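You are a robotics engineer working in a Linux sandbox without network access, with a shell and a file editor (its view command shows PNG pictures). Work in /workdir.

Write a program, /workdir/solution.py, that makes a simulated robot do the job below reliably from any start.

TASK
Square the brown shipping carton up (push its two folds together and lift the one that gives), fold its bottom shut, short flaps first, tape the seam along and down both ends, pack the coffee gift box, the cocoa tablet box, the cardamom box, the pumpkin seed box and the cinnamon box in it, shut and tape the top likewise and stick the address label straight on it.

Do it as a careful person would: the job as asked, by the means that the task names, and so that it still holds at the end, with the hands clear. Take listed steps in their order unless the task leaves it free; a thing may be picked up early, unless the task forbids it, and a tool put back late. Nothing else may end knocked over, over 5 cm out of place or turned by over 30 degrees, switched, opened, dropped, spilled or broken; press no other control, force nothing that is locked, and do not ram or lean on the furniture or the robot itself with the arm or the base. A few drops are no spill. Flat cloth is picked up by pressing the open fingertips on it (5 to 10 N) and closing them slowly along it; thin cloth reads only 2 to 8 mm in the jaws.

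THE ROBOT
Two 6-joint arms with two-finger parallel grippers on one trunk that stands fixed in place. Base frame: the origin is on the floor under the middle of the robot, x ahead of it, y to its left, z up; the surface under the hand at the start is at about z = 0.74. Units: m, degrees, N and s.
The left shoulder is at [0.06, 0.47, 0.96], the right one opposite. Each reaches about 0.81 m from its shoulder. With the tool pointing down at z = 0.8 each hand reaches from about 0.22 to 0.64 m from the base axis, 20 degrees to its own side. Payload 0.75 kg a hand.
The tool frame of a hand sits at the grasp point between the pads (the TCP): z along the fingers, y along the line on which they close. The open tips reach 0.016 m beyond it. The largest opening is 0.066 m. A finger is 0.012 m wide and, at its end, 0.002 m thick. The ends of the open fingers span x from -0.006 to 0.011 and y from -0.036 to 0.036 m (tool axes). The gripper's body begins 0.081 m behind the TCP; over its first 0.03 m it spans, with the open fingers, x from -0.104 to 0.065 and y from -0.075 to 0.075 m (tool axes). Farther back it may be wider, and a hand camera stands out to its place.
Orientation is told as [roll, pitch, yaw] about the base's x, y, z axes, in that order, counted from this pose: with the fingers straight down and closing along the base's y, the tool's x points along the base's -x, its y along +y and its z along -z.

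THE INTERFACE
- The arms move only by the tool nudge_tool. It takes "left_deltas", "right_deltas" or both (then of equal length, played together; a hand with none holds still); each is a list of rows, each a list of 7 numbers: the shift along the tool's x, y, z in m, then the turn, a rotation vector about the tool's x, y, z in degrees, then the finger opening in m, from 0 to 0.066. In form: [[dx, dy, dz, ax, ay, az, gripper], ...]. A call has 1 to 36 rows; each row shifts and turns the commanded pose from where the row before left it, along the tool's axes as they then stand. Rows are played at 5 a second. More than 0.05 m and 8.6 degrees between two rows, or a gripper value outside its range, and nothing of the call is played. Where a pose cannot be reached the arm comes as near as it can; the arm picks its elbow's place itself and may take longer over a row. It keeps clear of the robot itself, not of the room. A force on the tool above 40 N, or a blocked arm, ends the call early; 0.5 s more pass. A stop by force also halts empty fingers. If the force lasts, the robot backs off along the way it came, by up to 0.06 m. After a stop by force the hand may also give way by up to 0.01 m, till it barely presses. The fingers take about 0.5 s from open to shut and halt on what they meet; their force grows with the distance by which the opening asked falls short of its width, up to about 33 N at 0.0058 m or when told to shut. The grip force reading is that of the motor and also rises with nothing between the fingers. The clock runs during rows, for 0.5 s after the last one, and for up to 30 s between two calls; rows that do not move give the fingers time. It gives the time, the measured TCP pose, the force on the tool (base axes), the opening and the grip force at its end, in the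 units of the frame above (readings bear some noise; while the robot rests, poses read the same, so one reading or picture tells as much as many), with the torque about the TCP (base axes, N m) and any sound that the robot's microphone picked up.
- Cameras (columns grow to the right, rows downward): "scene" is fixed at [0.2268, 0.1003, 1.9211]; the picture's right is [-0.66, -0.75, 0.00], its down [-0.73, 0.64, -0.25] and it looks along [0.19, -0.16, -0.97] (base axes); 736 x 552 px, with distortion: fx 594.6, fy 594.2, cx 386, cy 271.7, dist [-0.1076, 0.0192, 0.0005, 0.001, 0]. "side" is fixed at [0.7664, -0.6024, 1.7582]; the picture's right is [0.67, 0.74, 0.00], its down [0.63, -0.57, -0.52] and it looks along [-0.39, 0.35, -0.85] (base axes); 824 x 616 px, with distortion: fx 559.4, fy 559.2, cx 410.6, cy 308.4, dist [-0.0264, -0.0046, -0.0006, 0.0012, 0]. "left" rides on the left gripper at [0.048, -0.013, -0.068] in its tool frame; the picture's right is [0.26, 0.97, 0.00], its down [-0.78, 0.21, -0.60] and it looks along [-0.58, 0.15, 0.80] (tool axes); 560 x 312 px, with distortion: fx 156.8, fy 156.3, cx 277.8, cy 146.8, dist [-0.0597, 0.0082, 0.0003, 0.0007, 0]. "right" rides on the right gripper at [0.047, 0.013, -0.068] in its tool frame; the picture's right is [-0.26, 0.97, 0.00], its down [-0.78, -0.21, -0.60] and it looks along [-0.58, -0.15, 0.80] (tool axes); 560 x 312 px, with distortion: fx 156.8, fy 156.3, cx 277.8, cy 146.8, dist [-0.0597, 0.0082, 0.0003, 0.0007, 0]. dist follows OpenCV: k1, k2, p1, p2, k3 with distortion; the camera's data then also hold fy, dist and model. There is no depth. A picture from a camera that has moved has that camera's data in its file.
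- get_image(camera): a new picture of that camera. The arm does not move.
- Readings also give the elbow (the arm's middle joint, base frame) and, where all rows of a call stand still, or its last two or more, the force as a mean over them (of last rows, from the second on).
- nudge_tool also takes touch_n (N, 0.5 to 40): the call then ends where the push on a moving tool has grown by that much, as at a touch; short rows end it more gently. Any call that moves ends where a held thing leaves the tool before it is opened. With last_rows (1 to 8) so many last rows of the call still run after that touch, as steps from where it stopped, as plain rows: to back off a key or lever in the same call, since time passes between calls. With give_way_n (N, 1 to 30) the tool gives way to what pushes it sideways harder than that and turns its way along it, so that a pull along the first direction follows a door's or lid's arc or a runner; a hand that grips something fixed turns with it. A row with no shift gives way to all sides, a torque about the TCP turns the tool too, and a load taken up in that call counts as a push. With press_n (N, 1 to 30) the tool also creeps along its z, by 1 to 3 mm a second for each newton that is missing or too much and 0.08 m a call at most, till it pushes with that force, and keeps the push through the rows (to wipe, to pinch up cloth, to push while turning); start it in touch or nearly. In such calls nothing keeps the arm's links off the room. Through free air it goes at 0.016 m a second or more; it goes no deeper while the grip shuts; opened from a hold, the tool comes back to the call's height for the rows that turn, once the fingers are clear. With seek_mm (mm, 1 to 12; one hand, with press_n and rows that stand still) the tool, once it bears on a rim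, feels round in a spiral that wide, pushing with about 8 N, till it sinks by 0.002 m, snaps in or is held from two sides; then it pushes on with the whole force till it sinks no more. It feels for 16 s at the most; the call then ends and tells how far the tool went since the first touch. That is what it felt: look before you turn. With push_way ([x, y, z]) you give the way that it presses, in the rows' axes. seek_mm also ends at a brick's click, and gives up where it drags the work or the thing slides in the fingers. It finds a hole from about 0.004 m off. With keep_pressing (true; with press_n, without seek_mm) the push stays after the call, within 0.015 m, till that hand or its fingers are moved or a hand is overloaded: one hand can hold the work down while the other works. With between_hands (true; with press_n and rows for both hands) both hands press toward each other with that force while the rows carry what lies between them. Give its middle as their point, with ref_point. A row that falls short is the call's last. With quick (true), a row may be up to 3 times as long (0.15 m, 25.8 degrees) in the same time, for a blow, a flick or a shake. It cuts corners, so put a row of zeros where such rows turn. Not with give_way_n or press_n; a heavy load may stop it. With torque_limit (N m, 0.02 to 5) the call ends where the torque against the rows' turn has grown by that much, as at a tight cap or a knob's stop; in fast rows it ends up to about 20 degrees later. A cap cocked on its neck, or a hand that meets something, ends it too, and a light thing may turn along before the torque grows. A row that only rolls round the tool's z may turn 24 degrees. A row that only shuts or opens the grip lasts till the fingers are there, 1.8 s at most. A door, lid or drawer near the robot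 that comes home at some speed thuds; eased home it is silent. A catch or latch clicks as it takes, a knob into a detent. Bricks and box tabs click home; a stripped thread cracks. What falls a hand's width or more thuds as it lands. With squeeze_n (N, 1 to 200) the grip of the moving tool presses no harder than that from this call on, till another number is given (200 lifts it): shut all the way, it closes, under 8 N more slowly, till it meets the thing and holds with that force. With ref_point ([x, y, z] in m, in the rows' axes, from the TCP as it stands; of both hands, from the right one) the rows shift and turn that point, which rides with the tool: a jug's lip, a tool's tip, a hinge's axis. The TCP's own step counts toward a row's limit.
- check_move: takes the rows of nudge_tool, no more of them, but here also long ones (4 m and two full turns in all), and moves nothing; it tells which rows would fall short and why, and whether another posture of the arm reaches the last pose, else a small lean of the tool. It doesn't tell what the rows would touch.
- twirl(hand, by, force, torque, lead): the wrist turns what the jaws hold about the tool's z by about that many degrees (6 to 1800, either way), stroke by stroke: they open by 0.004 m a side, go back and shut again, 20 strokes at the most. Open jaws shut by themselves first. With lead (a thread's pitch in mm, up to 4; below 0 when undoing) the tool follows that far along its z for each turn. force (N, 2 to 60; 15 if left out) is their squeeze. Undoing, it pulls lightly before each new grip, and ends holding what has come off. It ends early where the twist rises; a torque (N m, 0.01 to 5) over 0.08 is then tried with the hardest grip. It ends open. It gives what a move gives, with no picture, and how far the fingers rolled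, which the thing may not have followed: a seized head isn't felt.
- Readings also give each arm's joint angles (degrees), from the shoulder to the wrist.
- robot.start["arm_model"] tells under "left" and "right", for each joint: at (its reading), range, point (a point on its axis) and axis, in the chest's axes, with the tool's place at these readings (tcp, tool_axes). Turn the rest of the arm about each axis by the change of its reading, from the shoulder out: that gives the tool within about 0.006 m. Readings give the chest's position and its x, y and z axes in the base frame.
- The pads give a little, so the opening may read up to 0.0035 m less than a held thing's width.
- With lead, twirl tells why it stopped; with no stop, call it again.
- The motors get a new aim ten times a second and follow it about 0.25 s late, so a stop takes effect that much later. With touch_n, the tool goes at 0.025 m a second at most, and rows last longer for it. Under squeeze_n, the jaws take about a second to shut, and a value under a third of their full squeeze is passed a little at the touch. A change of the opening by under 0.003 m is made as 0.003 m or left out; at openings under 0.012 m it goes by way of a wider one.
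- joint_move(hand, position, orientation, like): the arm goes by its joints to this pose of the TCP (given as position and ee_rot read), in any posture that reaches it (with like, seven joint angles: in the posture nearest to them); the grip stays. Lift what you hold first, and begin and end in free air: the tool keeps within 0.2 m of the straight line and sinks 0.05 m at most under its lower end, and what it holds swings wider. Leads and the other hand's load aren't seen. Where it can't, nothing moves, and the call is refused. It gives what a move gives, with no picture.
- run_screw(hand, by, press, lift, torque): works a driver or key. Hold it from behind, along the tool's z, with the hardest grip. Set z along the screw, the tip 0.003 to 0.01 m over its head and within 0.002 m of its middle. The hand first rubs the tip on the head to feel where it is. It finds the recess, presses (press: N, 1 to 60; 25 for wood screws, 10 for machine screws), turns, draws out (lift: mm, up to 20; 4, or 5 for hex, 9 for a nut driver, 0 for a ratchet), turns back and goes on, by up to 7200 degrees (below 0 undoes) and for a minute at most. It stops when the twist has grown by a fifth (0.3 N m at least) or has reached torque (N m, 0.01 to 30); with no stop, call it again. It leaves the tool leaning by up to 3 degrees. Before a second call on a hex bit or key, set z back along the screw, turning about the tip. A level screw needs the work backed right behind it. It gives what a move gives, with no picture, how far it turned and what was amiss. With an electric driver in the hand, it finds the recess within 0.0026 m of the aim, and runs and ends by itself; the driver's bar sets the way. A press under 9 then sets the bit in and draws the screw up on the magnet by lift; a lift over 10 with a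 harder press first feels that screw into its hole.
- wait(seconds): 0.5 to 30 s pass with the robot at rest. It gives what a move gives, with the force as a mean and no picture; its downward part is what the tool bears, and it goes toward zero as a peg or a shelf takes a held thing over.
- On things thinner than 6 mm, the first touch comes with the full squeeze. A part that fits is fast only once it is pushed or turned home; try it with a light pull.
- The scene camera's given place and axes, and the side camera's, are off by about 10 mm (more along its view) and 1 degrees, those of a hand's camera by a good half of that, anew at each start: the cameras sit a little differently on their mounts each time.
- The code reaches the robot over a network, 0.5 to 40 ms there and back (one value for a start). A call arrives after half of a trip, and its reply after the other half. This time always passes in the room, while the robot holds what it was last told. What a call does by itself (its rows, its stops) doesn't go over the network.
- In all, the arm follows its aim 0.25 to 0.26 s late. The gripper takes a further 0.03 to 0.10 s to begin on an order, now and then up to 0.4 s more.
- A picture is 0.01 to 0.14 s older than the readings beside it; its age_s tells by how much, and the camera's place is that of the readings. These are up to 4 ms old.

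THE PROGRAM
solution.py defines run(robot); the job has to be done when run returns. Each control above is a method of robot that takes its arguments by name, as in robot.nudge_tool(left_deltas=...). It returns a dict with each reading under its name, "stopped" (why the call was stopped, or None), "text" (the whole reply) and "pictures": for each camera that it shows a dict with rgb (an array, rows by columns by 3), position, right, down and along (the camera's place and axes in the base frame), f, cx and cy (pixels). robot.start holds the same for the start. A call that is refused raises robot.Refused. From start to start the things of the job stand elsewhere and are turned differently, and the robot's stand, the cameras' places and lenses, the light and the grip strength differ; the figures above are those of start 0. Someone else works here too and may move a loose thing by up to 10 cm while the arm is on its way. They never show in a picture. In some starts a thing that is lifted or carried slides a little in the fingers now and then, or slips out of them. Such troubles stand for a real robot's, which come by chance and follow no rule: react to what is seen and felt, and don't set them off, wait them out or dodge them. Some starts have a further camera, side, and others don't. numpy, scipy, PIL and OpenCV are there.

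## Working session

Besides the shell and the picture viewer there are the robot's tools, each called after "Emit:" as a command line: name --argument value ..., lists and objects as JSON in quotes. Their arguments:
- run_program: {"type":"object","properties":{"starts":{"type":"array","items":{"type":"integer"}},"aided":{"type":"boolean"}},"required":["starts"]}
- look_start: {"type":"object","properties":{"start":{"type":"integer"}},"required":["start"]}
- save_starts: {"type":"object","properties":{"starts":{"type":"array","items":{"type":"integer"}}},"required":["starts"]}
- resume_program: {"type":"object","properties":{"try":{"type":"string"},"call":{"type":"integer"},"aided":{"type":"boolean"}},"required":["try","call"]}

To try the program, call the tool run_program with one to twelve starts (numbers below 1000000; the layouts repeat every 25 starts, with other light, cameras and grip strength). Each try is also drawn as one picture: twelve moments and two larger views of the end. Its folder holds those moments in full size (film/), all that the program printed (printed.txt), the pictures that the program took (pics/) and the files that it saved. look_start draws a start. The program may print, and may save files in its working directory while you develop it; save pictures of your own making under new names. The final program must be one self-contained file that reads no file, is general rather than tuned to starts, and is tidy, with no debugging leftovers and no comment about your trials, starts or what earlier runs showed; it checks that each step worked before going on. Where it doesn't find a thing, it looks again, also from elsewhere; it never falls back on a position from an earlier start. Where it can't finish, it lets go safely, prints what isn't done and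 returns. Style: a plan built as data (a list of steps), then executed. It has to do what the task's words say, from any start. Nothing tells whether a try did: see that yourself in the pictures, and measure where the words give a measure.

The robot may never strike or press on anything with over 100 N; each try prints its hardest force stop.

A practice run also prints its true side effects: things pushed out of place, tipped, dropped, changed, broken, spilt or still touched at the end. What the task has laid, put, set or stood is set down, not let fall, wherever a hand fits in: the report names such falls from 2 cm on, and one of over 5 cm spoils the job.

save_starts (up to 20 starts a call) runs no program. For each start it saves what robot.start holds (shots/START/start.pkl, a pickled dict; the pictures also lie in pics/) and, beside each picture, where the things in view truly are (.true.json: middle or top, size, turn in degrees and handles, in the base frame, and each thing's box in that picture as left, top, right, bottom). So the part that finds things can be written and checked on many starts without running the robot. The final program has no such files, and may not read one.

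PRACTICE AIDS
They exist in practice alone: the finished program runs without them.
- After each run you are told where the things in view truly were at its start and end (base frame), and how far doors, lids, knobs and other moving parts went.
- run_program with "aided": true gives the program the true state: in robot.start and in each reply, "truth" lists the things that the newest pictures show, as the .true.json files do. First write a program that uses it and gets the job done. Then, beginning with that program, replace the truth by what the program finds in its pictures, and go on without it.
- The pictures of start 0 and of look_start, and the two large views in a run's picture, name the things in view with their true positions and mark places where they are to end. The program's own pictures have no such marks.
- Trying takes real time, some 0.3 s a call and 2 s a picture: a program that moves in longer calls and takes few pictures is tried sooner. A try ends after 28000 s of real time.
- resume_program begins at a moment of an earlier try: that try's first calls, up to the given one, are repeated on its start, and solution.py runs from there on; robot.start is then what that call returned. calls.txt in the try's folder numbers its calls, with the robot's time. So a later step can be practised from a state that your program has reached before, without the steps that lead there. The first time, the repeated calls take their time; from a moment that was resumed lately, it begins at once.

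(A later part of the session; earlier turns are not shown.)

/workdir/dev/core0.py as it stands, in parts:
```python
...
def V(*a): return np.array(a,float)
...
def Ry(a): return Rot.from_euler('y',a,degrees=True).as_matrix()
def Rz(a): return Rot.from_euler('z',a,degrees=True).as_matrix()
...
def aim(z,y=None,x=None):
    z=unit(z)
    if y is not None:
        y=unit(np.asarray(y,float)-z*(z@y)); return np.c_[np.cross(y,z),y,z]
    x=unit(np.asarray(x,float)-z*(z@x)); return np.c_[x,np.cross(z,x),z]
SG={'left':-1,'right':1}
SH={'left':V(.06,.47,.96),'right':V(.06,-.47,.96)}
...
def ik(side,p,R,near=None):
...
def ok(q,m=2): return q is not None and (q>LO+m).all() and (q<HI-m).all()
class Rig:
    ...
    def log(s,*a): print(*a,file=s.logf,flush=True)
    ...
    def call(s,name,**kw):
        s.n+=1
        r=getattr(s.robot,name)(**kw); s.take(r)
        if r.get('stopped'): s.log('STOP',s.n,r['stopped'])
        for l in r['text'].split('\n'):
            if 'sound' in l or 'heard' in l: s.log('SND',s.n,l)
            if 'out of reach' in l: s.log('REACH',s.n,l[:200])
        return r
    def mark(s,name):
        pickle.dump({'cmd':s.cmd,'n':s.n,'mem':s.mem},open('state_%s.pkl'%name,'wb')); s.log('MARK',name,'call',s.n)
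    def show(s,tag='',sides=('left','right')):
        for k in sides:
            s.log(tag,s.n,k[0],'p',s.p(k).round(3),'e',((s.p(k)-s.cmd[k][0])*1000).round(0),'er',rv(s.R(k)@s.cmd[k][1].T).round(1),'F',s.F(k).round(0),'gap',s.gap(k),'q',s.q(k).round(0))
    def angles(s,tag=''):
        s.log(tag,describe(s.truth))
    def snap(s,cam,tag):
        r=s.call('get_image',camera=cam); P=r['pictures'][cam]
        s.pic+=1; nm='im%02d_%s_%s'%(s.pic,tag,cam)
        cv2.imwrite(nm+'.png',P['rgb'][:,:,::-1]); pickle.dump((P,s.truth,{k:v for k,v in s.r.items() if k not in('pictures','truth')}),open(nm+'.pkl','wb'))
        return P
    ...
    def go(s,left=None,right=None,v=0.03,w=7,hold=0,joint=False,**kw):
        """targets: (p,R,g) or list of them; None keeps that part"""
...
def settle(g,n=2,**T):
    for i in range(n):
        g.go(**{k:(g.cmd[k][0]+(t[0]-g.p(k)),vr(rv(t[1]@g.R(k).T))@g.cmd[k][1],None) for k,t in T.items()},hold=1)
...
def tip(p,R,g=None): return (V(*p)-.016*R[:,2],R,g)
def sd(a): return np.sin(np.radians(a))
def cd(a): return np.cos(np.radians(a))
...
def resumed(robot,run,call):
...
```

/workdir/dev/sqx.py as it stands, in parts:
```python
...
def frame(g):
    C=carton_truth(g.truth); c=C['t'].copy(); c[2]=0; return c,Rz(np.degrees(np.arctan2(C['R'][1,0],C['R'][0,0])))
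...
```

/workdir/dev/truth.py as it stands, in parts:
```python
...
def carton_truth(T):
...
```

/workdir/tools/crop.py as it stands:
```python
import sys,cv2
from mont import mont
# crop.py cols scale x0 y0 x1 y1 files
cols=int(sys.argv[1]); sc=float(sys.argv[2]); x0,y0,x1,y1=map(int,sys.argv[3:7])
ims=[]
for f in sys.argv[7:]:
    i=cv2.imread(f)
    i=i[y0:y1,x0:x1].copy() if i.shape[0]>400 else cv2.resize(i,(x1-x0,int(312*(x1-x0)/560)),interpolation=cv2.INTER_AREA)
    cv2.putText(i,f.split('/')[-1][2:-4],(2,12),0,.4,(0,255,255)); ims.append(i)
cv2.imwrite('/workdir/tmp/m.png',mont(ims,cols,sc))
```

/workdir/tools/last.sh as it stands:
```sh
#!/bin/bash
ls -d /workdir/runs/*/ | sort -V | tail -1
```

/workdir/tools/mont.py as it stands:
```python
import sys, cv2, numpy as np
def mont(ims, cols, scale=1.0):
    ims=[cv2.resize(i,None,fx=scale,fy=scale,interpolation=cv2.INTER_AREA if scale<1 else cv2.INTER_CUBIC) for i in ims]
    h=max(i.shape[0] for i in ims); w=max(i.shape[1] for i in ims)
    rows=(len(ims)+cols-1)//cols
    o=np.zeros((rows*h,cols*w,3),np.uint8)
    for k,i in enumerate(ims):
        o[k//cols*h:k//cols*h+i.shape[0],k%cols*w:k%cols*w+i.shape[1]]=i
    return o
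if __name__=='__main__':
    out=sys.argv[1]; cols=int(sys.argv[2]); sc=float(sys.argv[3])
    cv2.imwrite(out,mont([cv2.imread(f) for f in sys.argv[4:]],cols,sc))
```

```bash
cd /workdir; cat > dev/geo.py <<'E'
"""clearance checks for designing poses"""
from core0 import *
def boxpts(x0,x1,y0,y1,z0,z1,h=.012):
    a=[np.linspace(u,v,max(2,int((v-u)/h)+2)) for u,v in((x0,x1),(y0,y1),(z0,z1))]
    G=np.stack(np.meshgrid(*a,indexing='ij'),-1); m=np.ones(G.shape[:3],bool); m[1:-1,1:-1,1:-1]=0; return G[m]
def hand_parts(side,g):
    s=SG[side]; F=[]
    for z in np.arange(.016,-.082,-.008):
        w=min(.029,.006+(.016-z)*.33); o=min(.027,.002+(.016-z)*.4)
        F+=[(x,k*(g/2+y),z) for x in(-w,0,w) for y in(0,o) for k in(-1,1)]
    F=np.array(F)
    return dict(tip=F[F[:,2]>-.012],finger=F[F[:,2]<=-.012],rail=boxpts(-.025,.025,-.075,.075,-.107,-.081),motor=boxpts(-.045,.03,-.027,.027,-.225,-.1),
      d405=boxpts(-.113,-.04,-.023,.023,-.145,-.098),cam=boxpts(.03,.065,min(0,.03*s),max(0,.03*s),-.1,-.075))
def arm_pts(side,q):
    s=SG[side]; A=Rz(s*q[0]); F=A@Ry(q[1]+q[2]); e=SH[side]+A@Ry(q[1])@V(.06,0,.3); w=e+.3*F[:,2]
    return np.r_[np.linspace(SH[side],e,16),np.linspace(e,w,20)]
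def panels(R,t,th,fl={}):
    """name -> (centre, axes(3x3 cols), half sizes)"""
    d=V(0,-cd(th),sd(th)); X=V(1,0,0); Y=V(0,1,0); A=V(0,-.12,.0015); B=V(0,.12,.0015); P={}
    for n,c,e,h,hh in(('f',V(0,0,.0015),Y,.12,.051),('b',V(0,0,.0015)+.17*d,-Y,.12,.051),('r',A+.085*d,-d,.085,.047),('l',B+.085*d,d,.085,.047)):
        nin=np.cross(X,e); P[n]=(t+R@c,R@np.c_[X,e,nin],V(hh,h,.002))
        for m,s in(('b',-1),('t',1)):
            a=fl.get(n+m,0); u=s*X*cd(a)+nin*sd(a)
            P[n+m]=(t+R@(c+s*hh*X+.0425*u),R@np.c_[u,e,np.cross(u,e)],V(.0425,h-.002,.002))
    return P
def boxdist(X,b):
    d=np.abs((X-b[0])@b[1])-b[2]; return np.linalg.norm(np.maximum(d,0),axis=1)+np.minimum(d.max(1),0)
FIX={'table':(V(.65,0,.70),np.eye(3),V(.43,1,.04)),'plate':(V(-.1,0,.80),np.eye(3),V(.27,.7,.03))}
def clear(side,pose,B,lim=.012,skip=('tip',),q=None):
    p,R,g=pose; out=[]; B={**B,**FIX}
    parts={n:p+X@R.T for n,X in hand_parts(side,.066 if g is None else g).items() if n not in skip}
    q=ik(side,p,R,q)
    if q is None: return ['UNREACH']
    if not ok(q): out.append('LIMIT%s'%q.round(0))
    for n,X in parts.items():
        for m,b in B.items():
            d=boxdist(X,b).min()
            if d<lim: out.append('%s-%s:%.0f'%(n,m,d*1000))
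    X=arm_pts(side,q)[8:]
    for m,b in B.items():
        d=boxdist(X,b).min()-.03
        if d<lim: out.append('arm-%s:%.0f'%(m,d*1000))
    return out
def allpts(side,pose):
    p,R,g=pose; return np.vstack([p+X@R.T for X in hand_parts(side,.066 if g is None else g).values()])
def hands_gap(L,Rr):
    from scipy.spatial import cKDTree
    return cKDTree(allpts('left',L)).query(allpts('right',Rr))[0].min()
def reach(side,pose): return np.linalg.norm(pose[0]-.1997*pose[1][:,2]-SH[side])
E
cat > tmp/t1.py <<'E'
import sys; sys.path.insert(0,'/workdir/dev')
from geo import *
def pinch(R,t,th,side,tau,s=.09,back=0,g=.05,x=-.112):
    d=V(0,-cd(th),sd(th)); p=V(x,.12 if side=='left' else -.12,.0015)+s*d
    z=V(cd(tau),0,0)-sd(tau)*d; Q=aim(z,x=-d)
    return (t+R@(p-back*z),R@Q,g)
for t in (V(.47,-.035,.74),V(.47,.1,.74),V(.40,.1,.74)):
  for th in (50,90):
    for side in ('left','right'):
      for tau in (30,):
        B=panels(np.eye(3),t,th)
        for back in (0,.07):
            P=pinch(np.eye(3),t,th,side,tau,back=back); q=ik(side,*P[:2])
            print(t,th,side,tau,back,'%.2f'%reach(side,P),None if q is None else q.round(0),[c for c in clear(side,P,B) if not c.startswith('finger-'+side[0]+'b')])
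E
python3 tmp/t1.py
```

```text
[ 0.47  -0.035  0.74 ] 50 left 30 0 0.53 [ 76.  57.  70. -68.  81.  83.] []
[ 0.47  -0.035  0.74 ] 50 left 30 0.07 0.54 [ 83.  56.  67. -64.  88.  81.] ['cam-plate:8']
[ 0.47  -0.035  0.74 ] 50 right 30 0 0.24 [ 57.  31. 144.  38. -64.  41.] ['finger-bb:0']
[ 0.47  -0.035  0.74 ] 50 right 30 0.07 0.19 [ 69.  23. 155.  50. -66.  42.] ['cam-plate:9']
[ 0.47  -0.035  0.74 ] 90 left 30 0 0.41 [ 72.  35. 107. -84.  56. 136.] []
[ 0.47  -0.035  0.74 ] 90 left 30 0.07 0.39 [ 80.  29. 111. -76.  62. 134.] []
[ 0.47  -0.035  0.74 ] 90 right 30 0 0.34 [ 68.  28. 123.  87. -54. -33.] []
[ 0.47  -0.035  0.74 ] 90 right 30 0.07 0.32 [ 78.  21. 127. -82.  59. 142.] []
[0.47 0.1  0.74] 50 left 30 0 0.40 [ 71.  41. 109. -77.  72. 104.] []
[0.47 0.1  0.74] 50 left 30 0.07 0.40 [ 81.  38. 108. -68.  78. 101.] ['cam-plate:8']
[0.47 0.1  0.74] 50 right 30 0 0.36 [ 69.  37. 119.  60. -53.  22.] ['finger-bb:0']
[0.47 0.1  0.74] 50 right 30 0.07 0.32 [ 78.  29. 129.  68. -57.  22.] ['cam-plate:9']
[0.47 0.1  0.74] 90 left 30 0 0.28 [ 63.  23. 136.  77. -53. -23.] []
[0.47 0.1  0.74] 90 left 30 0.07 0.26 [ 76.  14. 141.  91. -57. -30.] []
[0.47 0.1  0.74] 90 right 30 0 0.47 [ 74.  43.  90. -76.  59. 125.] []
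[0.47 0.1  0.74] 90 right 30 0.07 0.45 [ 82.  37.  94. -71.  65. 125.] []
[0.4  0.1  0.74] 50 left 30 0 0.38 [ 82.  40. 113. -69.  75. 108.] ['motor-plate:-5', 'cam-plate:-1']
[0.4  0.1  0.74] 50 left 30 0.07 0.40 [ 91.  37. 109. -60.  82. 104.] ['finger-plate:-18', 'rail-plate:-25', 'motor-plate:8', 'cam-plate:-26']
[0.4  0.1  0.74] 50 right 30 0 0.34 [ 80.  36. 123.  70. -59.  23.] ['finger-bb:0', 'motor-plate:-5', 'cam-plate:-1']
[0.4  0.1  0.74] 50 right 30 0.07 0.31 [ 91.  29. 130.  80. -62.  21.] ['finger-plate:-18', 'rail-plate:-25', 'motor-plate:8', 'cam-plate:-7']
[0.4  0.1  0.74] 90 left 30 0 0.26 [ 78.  21. 141.  88. -58. -20.] ['cam-plate:-1']
[0.4  0.1  0.74] 90 left 30 0.07 0.25 [ 91.  13. 143. -75.  63. 152.] []
[0.4  0.1  0.74] 90 right 30 0 0.45 [ 83.  41.  94. -72.  64. 130.] ['cam-plate:-1']
[0.4  0.1  0.74] 90 right 30 0.07 0.45 [ 91.  36.  95. -66.  71. 128.] []
```

```bash
cd /workdir; cat >> dev/geo.py <<'E'
def world(g):
    B={}; C=carton_truth(g.truth)
    if C: g.mem['C']=C
    C=g.mem.get('C')
    if C: B=panels(C['R'],C['t'],C['th'],C['fl'])
    for n,t in g.truth.items():
        if n.endswith('box') or n.endswith('feeder'): B[n[:4]]=(V(*t['centre']),Rz(t['yaw']),V(*t['size'])/2)
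    return B
class Rig2(Rig):
    warn=True
    def play(s,paths,**kw):
        if s.warn:
            B=world(s)
            for k,v in paths.items():
                W={}
                for i in range(0,len(v),2):
                    for c in clear(k,v[i],B,.004,q=s.q(k)):
                        a,_,b=c.partition(':'); 
                        if a not in W or (b and int(b)<W[a][0]): W[a]=(int(b or 0),i)
                if W: s.log('   warn',s.n+1,k[0],' '.join('%s:%d@%d'%(a,*b) for a,b in W.items())[:200])
        return Rig.play(s,paths,**kw)
def resumed2(robot,run,call):
    g=resumed(robot,run,call); g.__class__=Rig2; return g
E
cat >> dev/sqx.py <<'E'
def pinch(R,t,th,side,tau=30,s=.09,back=0,g=.05,x=-.112):
    d=V(0,-cd(th),sd(th)); p=V(x,.12 if side=='left' else -.12,.0015)+s*d
    z=V(cd(tau),0,0)-sd(tau)*d; Q=aim(z,x=-d)
    return (t+R@(p-back*z),R@Q,g)
E
cat > solution.py <<'E'
import sys; sys.path.insert(0,'/workdir/dev')
from sqx import *
from geo import *
def run(robot):
    g=resumed2(robot,'022_start0',14); g.snap('side','a')
    c,M=frame(g); RR=lambda l:M@aim([0,sd(l),-cd(l)],x=[0,-1,0]); op=.04
    p=g.cmd['left'][0]
    g.go(left=(p+V(0,.02,.01),None),v=.005); g.angles('left off')
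    g.go(left=(p+V(0,.07,.15),None))
    C=carton_truth(g.truth); th=C['th']; R,t=C['R'],C['t']
    P=pinch(R,t,th,'left',back=.065)
    g.go(left=(P[0]+V(-.01,.12,.13),P[1],.05),joint=True)
    g.go(left=P,hold=1); settle(g,1,left=P); g.angles('pre'); g.snap('left','pre')
    off=g.cmd['left'][0]-P[0]; P=pinch(R,t,th,'left'); g.go(left=(P[0]+off,None),v=.01,hold=1); g.show('in',['left']); g.angles('in')
    g.go(left=(None,None,0),hold=4); g.show('shut',['left']); g.angles('shut')
    def arc(a,r,l=0,dz=0): return tip(c+M@V(0,-.12-.17*cd(a)+r,.745+.17*sd(a)+dz),RR(l),op)
    A=lambda a:arc(a,-.003,15+max(0,a-70)*.8,-.018)
    for a in (60,70,80,90):
        g.go(left=pinch(R,t,a,'left',g=0),right=A(min(a,70)),v=.008,w=4,hold=1); g.angles('to%d'%a)
    g.show(); g.snap('side','90')
    p=g.cmd['right'][0]; g.go(right=(p+V(0,-.07,.02),None),v=.01); g.angles('right off'); g.mark('left90')
    g.call('wait',seconds=5); g.angles('5s')
    C=carton_truth(g.truth); th=C['th']; R,t=C['R'],C['t']
    P=pinch(R,t,th,'right',back=.065)
    g.go(right=(P[0]+V(0,-.1,.13),P[1],.05),joint=True)
    g.go(right=P,hold=1); settle(g,1,right=P); g.angles('pre'); g.snap('right','pre')
    off=g.cmd['right'][0]-P[0]; P=pinch(R,t,th,'right'); g.go(right=(P[0]+off,None),v=.01,hold=1); g.show('in',['right']); g.angles('in')
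    g.go(right=(None,None,0),hold=4); g.show('shut'); g.angles('shut'); g.mark('both')
    g.snap('side','e')
E
```

```text
(no output)
```

Emit:
resume_program --try "022_start0" --call 14 --aided true

```text
start 0: the program crashed; ended at 37 s after 4 calls; force stops 0; side effects: none; picture: runs/025_start0/film.png
truly, at the start (base frame, m): coffee gift box middle [0.403, 0.417, 0.76], turned -174.0 degrees; brown shipping carton inside top [0.425, -0.035, 0.828], turned -90.0 degrees; cocoa tablet box middle [0.345, 0.258, 0.758], turned -48.0 degrees; cardamom box middle [0.481, 0.371, 0.755], turned 174.0 degrees; pumpkin seed box middle [0.378, -0.599, 0.756], turned -132.0 degrees; cinnamon box middle [0.569, -0.592, 0.754], turned 11.0 degrees; address label middle [0.58, 0.21, 0.815], turned -90.0 degrees; brown shipping carton back bottom flap middle [0.376, -0.205, 0.752], turned to 0.0 degrees (shut 90.0, open 0.0); brown shipping carton left bottom flap middle [0.38, 0.0, 0.749], turned to 0.0 degrees (shut 90.0, open 0.0); brown shipping carton right bottom flap middle [0.38, -0.24, 0.745], turned to -0.0 degrees (shut 90.0, open 0.0); brown shipping carton back wall middle [0.47, -0.205, 0.752], turned to 178.0 degrees (shut 90.0, open 0.0); brown shipping carton right wall middle [0.47, -0.24, 0.745], turned to 2.0 degrees (shut 90.0, open 0.0); brown shipping carton front bottom flap middle [0.376, -0.035, 0.742], turned to 0.0 degrees (shut 90.0, open 0.0); brown shipping carton left wall middle [0.47, 0.0, 0.749], turned to 2.0 degrees (shut 90.0, open 0.0); brown shipping carton back top flap middle [0.564, -0.205, 0.752], turned to 0.0 degrees (shut 90.0, open 0.0); brown shipping carton right top flap middle [0.56, -0.24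, 0.745], turned to -0.0 degrees (shut 90.0, open 0.0)
truly, at the end (base frame, m): brown shipping carton middle [0.47, 0.012, 0.742], turned -89.0 degrees; coffee gift box middle [0.403, 0.417, 0.76], turned -174.0 degrees; brown shipping carton inside top [0.426, 0.011, 0.828], turned -89.0 degrees; cocoa tablet box middle [0.345, 0.258, 0.758], turned -48.0 degrees; cardamom box middle [0.481, 0.371, 0.755], turned 174.0 degrees; pumpkin seed box middle [0.378, -0.599, 0.756], turned -132.0 degrees; cinnamon box middle [0.569, -0.592, 0.754], turned 11.0 degrees; address label middle [0.58, 0.21, 0.815], turned -90.0 degrees; brown shipping carton right wall middle [0.475, -0.192, 0.754], turned to 8.1 degrees (shut 90.0, open 0.0); brown shipping carton back wall middle [0.474, -0.156, 0.77], turned to 171.9 degrees (shut 90.0, open 0.0); brown shipping carton right bottom flap middle [0.385, -0.194, 0.754], turned to 0.4 degrees (shut 90.0, open 0.0); brown shipping carton right top flap middle [0.565, -0.19, 0.754], turned to 0.3 degrees (shut 90.0, open 0.0); brown shipping carton back bottom flap middle [0.381, -0.158, 0.77], turned to 0.1 degrees (shut 90.0, open 0.0); brown shipping carton left bottom flap middle [0.379, 0.046, 0.758], turned to -0.9 degrees (shut 90.0, open 0.0); brown shipping carton back top flap middle [0.568, -0.153, 0.77], turned to 0.1 degrees (shut 90.0, open 0.0); red tape gun middle [0.479, -0.428, 0.769], turned 5.0 degrees
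truly, parts that move: brown shipping carton back bottom flap turns from 90 (shut) to 0 (open) degrees: 0 at the start, 0 to 0.1 on the way, 0.1 at the end; brown shipping carton left bottom flap turns from 90 (shut) to 0 (open) degrees: 0 at the start, -0.9 to 0 on the way, -0.9 at the end; brown shipping carton right bottom flap turns from 90 (shut) to 0 (open) degrees: -0 at the start, -0 to 0.4 on the way, 0.4 at the end; brown shipping carton back wall turns from 90 (shut) to 0 (open) degrees: 178 at the start, 127.6 to 178 on the way, 171.9 at the end; brown shipping carton right wall turns from 90 (shut) to 0 (open) degrees: 2 at the start, 2 to 52.4 on the way, 8.1 at the end; brown shipping carton front bottom flap turns from 90 (shut) to 0 (open) degrees: 0 at the start, 0 to 0 on the way, 0 at the end; brown shipping carton left wall turns from 90 (shut) to 0 (open) degrees: 2 at the start, 2 to 52.4 on the way, 8.1 at the end; brown shipping carton back top flap turns from 90 (shut) to 0 (open) degrees: 0 at the start, 0 to 0.1 on the way, 0.1 at the end
Traceback (most recent call last):
  File "solution.py", line 13, in run
    g.go(left=P,hold=1); settle(g,1,left=P); g.angles('pre'); g.snap('left','pre')
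    ~~~~^^^^^^^^^^^^^^^
  File "/workdir/dev/core0.py", line 119, in go
    if not ok(q,0): raise RuntimeError('unreach %s %s %s'%(k,paths[k][-1][0],q))
                    ^^^^^^^^^^^^^^^^^^^^^^^^^^^^^^^^^^^^^^^^^^^^^^^^^^^^^^^^^^^^
RuntimeError: unreach left [0.3    0.0266 0.783 ] [ 82.724   76.8647  48.2252 -72.228  106.9124  45.6331]
```

```bash
cd /workdir; d=$(tools/last.sh); cut -c1-150 $d/log.txt;  python3 tools/crop.py 4 1 270 110 640 460 $d/im0[2-7]*.png
```

```text
left off th=50.4 c=[ 0.466 -0.078  0.811] top=[1. 0. 0.] long=[-0.    1.   -0.01] lb=0 rb=0 bt=0 lt=-0 rt=0
SND 17 heard: thud[ WARN:0@0.011] global loadsave.cpp:275 findDecoder imread_('/workdir/runs/025_start0//im0[2-7]*.png'): can't open/read file: check file path/integrity
Traceback (most recent call last):
  File "/workdir/tools/crop.py", line 8, in <module>
    i=i[y0:y1,x0:x1].copy() if i.shape[0]>400 else cv2.resize(i,(x1-x0,int(312*(x1-x0)/560)),interpolation=cv2.INTER_AREA)
                               ^^^^^^^
AttributeError: 'NoneType' object has no attribute 'shape'
```

```bash
cd /workdir; cat > solution.py <<'E'
import sys; sys.path.insert(0,'/workdir/dev')
from sqx import *
from geo import *
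def run(robot):
    g=resumed2(robot,'022_start0',12); g.snap('side','a'); g.warn=False
    c,M=frame(g); RR=lambda l:M@aim([0,sd(l),-cd(l)],x=[0,-1,0]); op=.04
    RL=lambda l:M@aim([0,-sd(l),-cd(l)],x=[0,1,0])
    sh=lambda a:-.08*np.clip((a-25)/50,0,1)
    L=lambda a,s:tip(c+M@V(-.005,.122+s,.741),RL(np.clip(a-40,15,47)))
    A=lambda a,s,dz:tip(c+M@V(0,s-.12-.17*cd(a)-.008,.745+.17*sd(a)-dz),RR(0),op)
    for a in (35,45,55,65,75,85,90,95):
        g.go(left=L(a,sh(a)),right=A(a,sh(a),.005+.035*np.clip((a-35)/50,0,1)),v=.006,hold=1); g.angles('a%d'%a)
    g.show(); g.snap('side','top')
    for a in (80,70,60,50,40,30):
        g.go(right=A(a,-.08,.03),v=.008,hold=1); g.angles('back%d'%a)
    p=g.cmd['left'][0]; q=g.cmd['right'][0]
    g.go(left=(p+V(0,.03,.02),None),right=(q+V(0,-.03,.01),None),v=.01); g.angles('off')
    g.go(left=(p+V(0,.07,.17),None),right=(q+V(0,-.06,.15),None)); g.angles('off'); g.mark('set')
    g.call('wait',seconds=30); g.angles('30s')
    g.snap('side','e')
E
```

```text
(no output)
```

Emit:
resume_program --try "022_start0" --call 12 --aided true

```text
start 0: the program ran to its end; ended at 78 s after 20 calls; force stops 0; side effects: none; picture: runs/026_start0/film.png
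truly, at the start (base frame, m): coffee gift box middle [0.403, 0.417, 0.76], turned -174.0 degrees; brown shipping carton inside top [0.425, -0.035, 0.828], turned -90.0 degrees; cocoa tablet box middle [0.345, 0.258, 0.758], turned -48.0 degrees; cardamom box middle [0.481, 0.371, 0.755], turned 174.0 degrees; pumpkin seed box middle [0.378, -0.599, 0.756], turned -132.0 degrees; cinnamon box middle [0.569, -0.592, 0.754], turned 11.0 degrees; address label middle [0.58, 0.21, 0.815], turned -90.0 degrees; brown shipping carton back bottom flap middle [0.376, -0.205, 0.752], turned to 0.0 degrees (shut 90.0, open 0.0); brown shipping carton left bottom flap middle [0.38, 0.0, 0.749], turned to 0.0 degrees (shut 90.0, open 0.0); brown shipping carton right bottom flap middle [0.38, -0.24, 0.745], turned to -0.0 degrees (shut 90.0, open 0.0); brown shipping carton back wall middle [0.47, -0.205, 0.752], turned to 178.0 degrees (shut 90.0, open 0.0); brown shipping carton right wall middle [0.47, -0.24, 0.745], turned to 2.0 degrees (shut 90.0, open 0.0); brown shipping carton front bottom flap middle [0.376, -0.035, 0.742], turned to 0.0 degrees (shut 90.0, open 0.0); brown shipping carton left wall middle [0.47, 0.0, 0.749], turned to 2.0 degrees (shut 90.0, open 0.0); brown shipping carton back top flap middle [0.564, -0.205, 0.752], turned to 0.0 degrees (shut 90.0, open 0.0); brown shipping carton right top flap middle [0.56, -0.24, 0.745], turned to -0.0 degrees (shut 90.0, open 0.0)
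truly, at the end (base frame, m): brown shipping carton middle [0.475, -0.109, 0.742], turned -93.0 degrees; coffee gift box middle [0.403, 0.417, 0.76], turned -174.0 degrees; brown shipping carton inside top [0.43, -0.107, 0.828], turned -93.0 degrees; cocoa tablet box middle [0.345, 0.258, 0.758], turned -48.0 degrees; cardamom box middle [0.481, 0.371, 0.755], turned 174.0 degrees; pumpkin seed box middle [0.378, -0.599, 0.756], turned -132.0 degrees; cinnamon box middle [0.569, -0.592, 0.754], turned 11.0 degrees; address label middle [0.58, 0.21, 0.815], turned -90.0 degrees; red tape gun middle [0.479, -0.428, 0.769], turned 5.0 degrees; brown shipping carton left wall middle [0.478, -0.064, 0.783], turned to 26.4 degrees (shut 90.0, open 0.0); brown shipping carton left bottom flap middle [0.388, -0.059, 0.783], turned to 0.0 degrees (shut 90.0, open 0.0); brown shipping carton left top flap middle [0.567, -0.07, 0.783], turned to -0.1 degrees (shut 90.0, open 0.0); brown shipping carton right wall middle [0.464, -0.306, 0.78], turned to 26.4 degrees (shut 90.0, open 0.0); label feeder middle [0.606, 0.21, 0.777], turned -90.0 degrees; brown shipping carton back wall middle [0.466, -0.261, 0.821], turned to 153.6 degrees (shut 90.0, open 0.0); brown shipping carton right top flap middle [0.553, -0.311, 0.78], turned to 0.3 degrees (shut 90.0, open 0.0)
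truly, parts that move: brown shipping carton back bottom flap turns from 90 (shut) to 0 (open) degrees: 0 at the start, 0 to 0 on the way, 0 at the end; brown shipping carton left bottom flap turns from 90 (shut) to 0 (open) degrees: 0 at the start, 0 to 0 on the way, 0 at the end; brown shipping carton right bottom flap turns from 90 (shut) to 0 (open) degrees: -0 at the start, -0 to 0.2 on the way, 0.2 at the end; brown shipping carton back wall turns from 90 (shut) to 0 (open) degrees: 178 at the start, 89.3 to 178 on the way, 153.6 at the end; brown shipping carton right wall turns from 90 (shut) to 0 (open) degrees: 2 at the start, 2 to 90.7 on the way, 26.4 at the end; brown shipping carton front bottom flap turns from 90 (shut) to 0 (open) degrees: 0 at the start, 0 to 0.4 on the way, 0.4 at the end; brown shipping carton left wall turns from 90 (shut) to 0 (open) degrees: 2 at the start, 2 to 90.7 on the way, 26.4 at the end; brown shipping carton back top flap turns from 90 (shut) to 0 (open) degrees: 0 at the start, 0 to 0 on the way, 0 at the end
```

```bash
cd /workdir; d=$(tools/last.sh); cut -c1-110 $d/log.txt;  python3 tools/crop.py 4 1 270 110 640 460 $d/im0[2-7]*.png
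```

```text
a35 th=18.9 c=[ 0.468 -0.116  0.789] top=[ 1.   -0.05  0.  ] long=[ 0.05  0.99 -0.09] 
a45 th=26.4 c=[ 0.467 -0.123  0.795] top=[ 1.   -0.07  0.  ] long=[ 0.07  1.   -0.07] fb=0 lb=0 rb=0 bt=0 lt=-
a55 th=43.1 c=[ 0.469 -0.127  0.802] top=[ 1.   -0.07  0.  ] long=[0.07 1.   0.  ] fb=0 lb=0 rb=0 bt=0 lt=-0 r
a65 th=50.8 c=[ 0.473 -0.131  0.81 ] top=[ 1.   -0.08  0.  ] long=[0.08 1.   0.01] bb=0 fb=0 lb=0 rb=0 bt=0 lt
a75 th=59.8 c=[ 0.477 -0.133  0.818] top=[ 1.   -0.08  0.  ] long=[0.08 1.   0.02] bb=0 fb=0 lb=0 rb=0 bt=0 lt
a85 th=76.4 c=[ 0.48  -0.115  0.829] top=[ 1.   -0.08  0.  ] long=[0.08 1.   0.03] bb=0 fb=0 lb=0 rb=0 bt=0 lt
a90 th=84.2 c=[ 0.48  -0.106  0.831] top=[ 1.   -0.08  0.  ] long=[0.08 1.   0.03] bb=0 fb=0 lb=0 rb=0 bt=0 lt
a95 th=90.7 c=[ 0.481 -0.098  0.832] top=[ 1.   -0.08 -0.  ] long=[0.08 1.   0.03] bb=0 fb=0 lb=0 rb=0 bt=0 lt
 21 l p [0.494 0.04  0.762] e [24. 17. 10.] er [-0.  -1.1  2.5] F [ 4. 14.  9.] gap 0.0399 q [  33.   55.   73
 21 r p [ 0.473 -0.226  0.92 ] e [ 8. -3. 29.] er [ 1.6 -3.2 -0.3] F [-6. -7. 21.] gap 0.0395 q [ 31.  25.  82
back80 th=75.1 c=[ 0.479 -0.12   0.828] top=[ 1.   -0.08 -0.  ] long=[0.08 1.   0.03] lb=0 rb=0 bt=0 lt=-0 rt=
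back70 th=64.6 c=[ 0.476 -0.138  0.823] top=[ 1.   -0.07 -0.  ] long=[0.07 1.   0.03] lb=0 rb=0 bt=0 lt=-0 rt=
back60 th=53.9 c=[ 0.475 -0.152  0.814] top=[ 1.   -0.07 -0.  ] long=[0.07 1.   0.03] lb=0 rb=0 lt=-0 rt=0
back50 th=46.0 c=[ 0.473 -0.165  0.806] top=[ 1.   -0.06  0.  ] long=[0.06 1.   0.03] lb=0 rb=0 lt=-0 rt=0
back40 th=37.8 c=[ 0.471 -0.176  0.797] top=[ 1.   -0.06  0.  ] long=[0.06 1.   0.03] lb=0 rb=0 lt=-0 rt=0
back30 th=28.2 c=[ 0.471 -0.184  0.785] top=[ 1.   -0.05  0.  ] long=[0.05 1.   0.03] lb=0 rb=0 lt=-0 rt=0
off th=26.4 c=[ 0.471 -0.185  0.781] top=[ 1.   -0.06  0.  ] long=[ 0.06  1.   -0.  ] lb=0 rb=0 lt=-0 rt=0
off th=26.4 c=[ 0.471 -0.185  0.781] top=[ 1.   -0.06  0.  ] long=[ 0.06  1.   -0.  ] lb=0 rb=0 lt=-0
MARK set call 30
30s th=26.4 c=[ 0.471 -0.185  0.781] top=[ 1.   -0.06  0.  ] long=[ 0.06  1.   -0.  ] lb=0 lt=-0 rt=0
```

```bash
cd /workdir; cat >> dev/sqx.py <<'E'
def backgrip(th,psi=45,pitch=10,back=0,g=.04,x=-.114,y=None,flip=1):
    """tool pose in the carton frame for pinching the back bottom flap"""
    p=V(x,-.085*cd(th) if y is None else y,.0033+.17*sd(th)); z=V(cd(psi)*cd(pitch),sd(psi)*cd(pitch),-sd(pitch))
    Q=aim(z,x=flip*V(sd(psi),-cd(psi),0)); return p-back*z,Q,g
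def inw(R,t,P): return (t+R@P[0],R@P[1],P[2])
E
cat > tmp/t1.py <<'E'
import sys; sys.path.insert(0,'/workdir/dev')
from geo import *
from sqx import *
I=np.eye(3)
for t in (V(.475,-.109,.74),V(.47,0,.74),V(.47,.1,.74),V(.43,.05,.74)):
    th=26; B=panels(I,t,th)
    for psi,pitch,flip in((30,10,1),(45,10,1),(45,10,-1),(30,20,1),(30,20,-1)):
        o=[]
        for back in (0,.06):
            P=inw(I,t,backgrip(th,psi,pitch,back,flip=flip)); q=ik('right',*P[:2])
            o+=['%.2f'%reach('right',P),None if q is None else q.round(0),[c for c in clear('right',P,B) if not c.startswith('finger-bb')]]
        print(t,psi,pitch,flip,*o)
E
python3 tmp/t1.py
```

```text
[ 0.475 -0.109  0.74 ] 30 10 1 0.25 [  55.   40.  142. -155.   82.   91.] ['motor-plate:-4', 'd405-plate:7', 'cam-bb:11', 'arm-plate:1'] 0.20 [  63.   39.  153. -147.   89.   96.] ['motor-plate:-3', 'd405-plate:-5', 'arm-plate:3']
[ 0.475 -0.109  0.74 ] 45 10 1 0.24 [ 42.  40. 144.  -3. -84. -90.] ['motor-plate:0', 'd405-plate:7', 'cam-bb:-0'] 0.19 [ 41.  40. 156. 176.  95.  89.] ['LIMIT[ 41.  40. 156. 176.  95.  89.]', 'motor-plate:1', 'd405-plate:-5', 'arm-plate:4']
[ 0.475 -0.109  0.74 ] 45 10 -1 0.24 [ 42.  40. 144.  -3. -84.  90.] ['motor-plate:10', 'd405-bb:-2', 'd405-rb:9'] 0.19 [ 41.  40. 156. 176.  95. -91.] ['LIMIT[ 41.  40. 156. 176.  95. -91.]', 'motor-plate:3', 'd405-bb:12', 'arm-plate:4']
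[ 0.475 -0.109  0.74 ] 30 20 1 0.25 [  54.   31.  143. -155.   65.   88.] [] 0.19 [  61.   25.  154. -149.   69.   90.] []
[ 0.475 -0.109  0.74 ] 30 20 -1 0.25 [ 54.  31. 143.  25. -65.  88.] [] 0.19 [  61.   25.  154. -149.   69.  -90.] []
[0.47 0.   0.74] 30 10 1 0.34 [  67.   42.  123. -140.   69.   81.] ['motor-plate:-4', 'd405-plate:2', 'cam-bb:11', 'arm-plate:-3'] 0.29 [  74.   38.  134. -134.   74.   84.] ['motor-plate:-5', 'd405-plate:-7', 'arm-plate:3']
[0.47 0.   0.74] 45 10 1 0.32 [ 58.  41. 128.  14. -69. -93.] ['motor-plate:0', 'd405-plate:2', 'cam-bb:-0'] 0.26 [  62.   37.  140. -163.   78.   89.] ['motor-plate:-0', 'd405-plate:-7', 'arm-plate:3']
[0.47 0.   0.74] 45 10 -1 0.32 [ 58.  41. 128.  14. -69.  87.] ['motor-plate:5', 'd405-bb:-2', 'd405-rb:9'] 0.26 [  62.   37.  140. -163.   78.  -91.] ['motor-plate:3', 'd405-bb:12', 'arm-plate:3']
[0.47 0.   0.74] 30 20 1 0.34 [  66.   36.  124. -137.   54.   76.] [] 0.29 [  73.   29.  134. -131.   58.   77.] []
[0.47 0.   0.74] 30 20 -1 0.34 [ 66.  36. 124.  43. -54.  76.] [] 0.29 [  73.   29.  134. -131.   58. -103.] []
[0.47 0.1  0.74] 30 10 1 0.43 [  72.   49.  101. -129.   59.   67.] ['motor-plate:-4', 'd405-plate:2', 'cam-bb:11', 'arm-plate:-3'] 0.39 [  78.   43.  112. -125.   65.   70.] ['motor-plate:-5', 'd405-plate:-7', 'arm-plate:3']
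[0.47 0.1  0.74] 45 10 1 0.40 [  66.   46.  108. -155.   57.   79.] ['motor-plate:0', 'd405-plate:2', 'cam-bb:-0'] 0.35 [  70.   41.  121. -153.   64.   82.] ['motor-plate:-0', 'd405-plate:-7', 'arm-plate:3']
[0.47 0.1  0.74] 45 10 -1 0.40 [ 66.  46. 108.  25. -57.  79.] ['motor-plate:5', 'd405-bb:-2', 'd405-rb:9'] 0.35 [ 70.  41. 121.  27. -64.  82.] ['motor-plate:3', 'd405-bb:12', 'arm-plate:3']
[0.47 0.1  0.74] 30 20 1 0.43 [  72.   44.  101. -122.   47.   59.] [] 0.38 [  77.   37.  112. -118.   52.   61.] []
[0.47 0.1  0.74] 30 20 -1 0.43 [ 72.  44. 101.  58. -47.  59.] [] 0.38 [ 77.  37. 112.  62. -52.  61.] []
[0.43 0.05 0.74] 30 10 1 0.37 [  76.   44.  116. -129.   66.   74.] ['motor-plate:-12', 'd405-plate:-14', 'cam-bb:11', 'arm-plate:-7'] 0.33 [  84.   40.  125. -123.   71.   77.] ['finger-plate:5', 'rail-plate:-17', 'motor-plate:-11', 'd405-plate:-7', 'arm-plate:3']
[0.43 0.05 0.74] 45 10 1 0.34 [  69.   42.  122. -154.   66.   83.] ['motor-plate:-8', 'd405-plate:-14', 'cam-bb:-0', 'arm-plate:-6'] 0.29 [  74.   38.  134. -150.   73.   86.] ['rail-plate:3', 'motor-plate:-8', 'd405-plate:-7', 'arm-plate:3']
[0.43 0.05 0.74] 45 10 -1 0.34 [ 69.  42. 122.  26. -66.  83.] ['motor-plate:-6', 'd405-bb:-2', 'd405-rb:9', 'arm-plate:-6'] 0.29 [  74.   38.  134. -150.   73.  -94.] ['rail-plate:3', 'motor-plate:-6', 'd405-bb:12', 'arm-plate:3']
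[0.43 0.05 0.74] 30 20 1 0.37 [  75.   39.  116. -124.   54.   68.] ['motor-plate:10', 'd405-plate:3'] 0.33 [  82.   32.  126. -118.   57.   69.] ['finger-plate:4', 'rail-plate:-25']
[0.43 0.05 0.74] 30 20 -1 0.37 [ 75.  39. 116.  56. -54.  68.] [] 0.33 [  82.   32.  126. -118.   57. -111.] ['finger-plate:4', 'rail-plate:-25']
```

```bash
cd /workdir; cat > solution.py <<'E'
import sys; sys.path.insert(0,'/workdir/dev')
from sqx import *
from geo import *
def run(robot):
    g=resumed2(robot,'026_start0',21); g.snap('side','a'); g.warn=False
    c,M=frame(g); RR=lambda l:M@aim([0,sd(l),-cd(l)],x=[0,-1,0]); op=.04
    A=lambda a,s,dz:tip(c+M@V(0,s-.12-.17*cd(a)-.008,.745+.17*sd(a)-dz),RR(0),op)
    for i in range(4): g.call('wait',seconds=30); g.angles('held')
    for a in (80,70,60,50,40,30):
        g.go(right=A(a,0,.025),v=.008,hold=1); g.angles('back%d'%a)
    p=g.cmd['left'][0]; q=g.cmd['right'][0]
    g.go(left=(p+V(0,.03,.02),None),right=(q+V(0,-.03,.01),None),v=.01); g.angles('off')
    g.go(left=(p+V(0,.07,.17),None),right=(q+V(0,-.06,.15),None)); g.angles('off'); g.mark('set')
E
```

```text
(no output)
```

Emit:
resume_program --try "026_start0" --call 21 --aided true

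```text
start 0: the program ran to its end; ended at 169 s after 13 calls; force stops 0; side effects: none; picture: runs/027_start0/film.png
truly, at the start (base frame, m): coffee gift box middle [0.403, 0.417, 0.76], turned -174.0 degrees; brown shipping carton inside top [0.425, -0.035, 0.828], turned -90.0 degrees; cocoa tablet box middle [0.345, 0.258, 0.758], turned -48.0 degrees; cardamom box middle [0.481, 0.371, 0.755], turned 174.0 degrees; pumpkin seed box middle [0.378, -0.599, 0.756], turned -132.0 degrees; cinnamon box middle [0.569, -0.592, 0.754], turned 11.0 degrees; address label middle [0.58, 0.21, 0.815], turned -90.0 degrees; brown shipping carton back bottom flap middle [0.376, -0.205, 0.752], turned to 0.0 degrees (shut 90.0, open 0.0); brown shipping carton left bottom flap middle [0.38, 0.0, 0.749], turned to 0.0 degrees (shut 90.0, open 0.0); brown shipping carton right bottom flap middle [0.38, -0.24, 0.745], turned to -0.0 degrees (shut 90.0, open 0.0); brown shipping carton back wall middle [0.47, -0.205, 0.752], turned to 178.0 degrees (shut 90.0, open 0.0); brown shipping carton right wall middle [0.47, -0.24, 0.745], turned to 2.0 degrees (shut 90.0, open 0.0); brown shipping carton front bottom flap middle [0.376, -0.035, 0.742], turned to 0.0 degrees (shut 90.0, open 0.0); brown shipping carton left wall middle [0.47, 0.0, 0.749], turned to 2.0 degrees (shut 90.0, open 0.0); brown shipping carton back top flap middle [0.564, -0.205, 0.752], turned to 0.0 degrees (shut 90.0, open 0.0); brown shipping carton right top flap middle [0.56, -0.24, 0.745], turned to -0.0 degrees (shut 90.0, open 0.0)
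truly, at the end (base frame, m): brown shipping carton middle [0.476, -0.104, 0.742], turned -93.0 degrees; coffee gift box middle [0.403, 0.417, 0.76], turned -174.0 degrees; brown shipping carton inside top [0.432, -0.101, 0.828], turned -93.0 degrees; cocoa tablet box middle [0.345, 0.258, 0.758], turned -48.0 degrees; cardamom box middle [0.481, 0.371, 0.755], turned 174.0 degrees; pumpkin seed box middle [0.378, -0.599, 0.756], turned -132.0 degrees; cinnamon box middle [0.569, -0.592, 0.754], turned 11.0 degrees; address label middle [0.58, 0.21, 0.815], turned -90.0 degrees; brown shipping carton left wall middle [0.479, -0.056, 0.788], turned to 30.0 degrees (shut 90.0, open 0.0); red tape gun middle [0.479, -0.428, 0.769], turned 5.0 degrees; brown shipping carton left bottom flap middle [0.389, -0.051, 0.788], turned to 0.0 degrees (shut 90.0, open 0.0); brown shipping carton left top flap middle [0.569, -0.062, 0.788], turned to -0.1 degrees (shut 90.0, open 0.0); brown shipping carton right wall middle [0.464, -0.298, 0.785], turned to 30.0 degrees (shut 90.0, open 0.0); brown shipping carton back wall middle [0.467, -0.25, 0.831], turned to 150.0 degrees (shut 90.0, open 0.0); label feeder middle [0.606, 0.21, 0.777], turned -90.0 degrees; brown shipping carton right bottom flap middle [0.375, -0.292, 0.785], turned to 0.2 degrees (shut 90.0, open 0.0)
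truly, parts that move: brown shipping carton back bottom flap turns from 90 (shut) to 0 (open) degrees: 0 at the start, 0 to 0 on the way, 0 at the end; brown shipping carton left bottom flap turns from 90 (shut) to 0 (open) degrees: 0 at the start, 0 to 0 on the way, 0 at the end; brown shipping carton right bottom flap turns from 90 (shut) to 0 (open) degrees: -0 at the start, -0 to 0.2 on the way, 0.2 at the end; brown shipping carton back wall turns from 90 (shut) to 0 (open) degrees: 178 at the start, 84.5 to 178 on the way, 150 at the end; brown shipping carton right wall turns from 90 (shut) to 0 (open) degrees: 2 at the start, 2 to 95.5 on the way, 30 at the end; brown shipping carton front bottom flap turns from 90 (shut) to 0 (open) degrees: 0 at the start, 0 to 0 on the way, 0 at the end; brown shipping carton left wall turns from 90 (shut) to 0 (open) degrees: 2 at the start, 2 to 95.5 on the way, 30 at the end; brown shipping carton back top flap turns from 90 (shut) to 0 (open) degrees: 0 at the start, 0 to 0 on the way, 0 at the end
```

```bash
cd /workdir; d=$(tools/last.sh); cut -c1-90 $d/log.txt
```

```text
held th=94.7 c=[ 0.478 -0.098  0.832] top=[ 1.   -0.07  0.  ] long=[0.07 1.   0.03] lb=0 r
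held th=95.3 c=[ 0.477 -0.099  0.832] top=[ 1.   -0.06  0.  ] long=[0.06 1.   0.03] lb=0 r
held th=95.4 c=[ 0.477 -0.1    0.832] top=[ 1.   -0.06  0.  ] long=[0.06 1.   0.03] lb=0 r
held th=95.5 c=[ 0.477 -0.1    0.832] top=[ 1.   -0.06  0.  ] long=[0.06 1.   0.03] lb=0 r
back80 th=87.1 c=[ 0.476 -0.113  0.832] top=[ 1.   -0.06 -0.  ] long=[0.06 1.   0.03] lb=0
back70 th=74.8 c=[ 0.475 -0.13   0.828] top=[ 1.   -0.06  0.  ] long=[0.06 1.   0.03] lb=0
back60 th=62.6 c=[ 0.475 -0.146  0.821] top=[ 1.   -0.05  0.  ] long=[0.05 1.   0.03] lb=0
back50 th=52.0 c=[ 0.474 -0.159  0.812] top=[ 1.   -0.05  0.  ] long=[0.05 1.   0.03] lb=0
back40 th=41.8 c=[ 0.473 -0.17   0.802] top=[ 1.   -0.05  0.  ] long=[0.05 1.   0.03] lb=0
back30 th=31.3 c=[ 0.473 -0.178  0.789] top=[ 1.   -0.05 -0.  ] long=[0.05 1.   0.03] lb=0
off th=30.0 c=[ 0.472 -0.177  0.786] top=[ 1.   -0.06 -0.  ] long=[ 0.06  1.   -0.  ] lb=0
off th=30.0 c=[ 0.472 -0.177  0.786] top=[ 1.   -0.06  0.  ] long=[ 0.06  1.   -0.  ] lb=0
MARK set call 34
```

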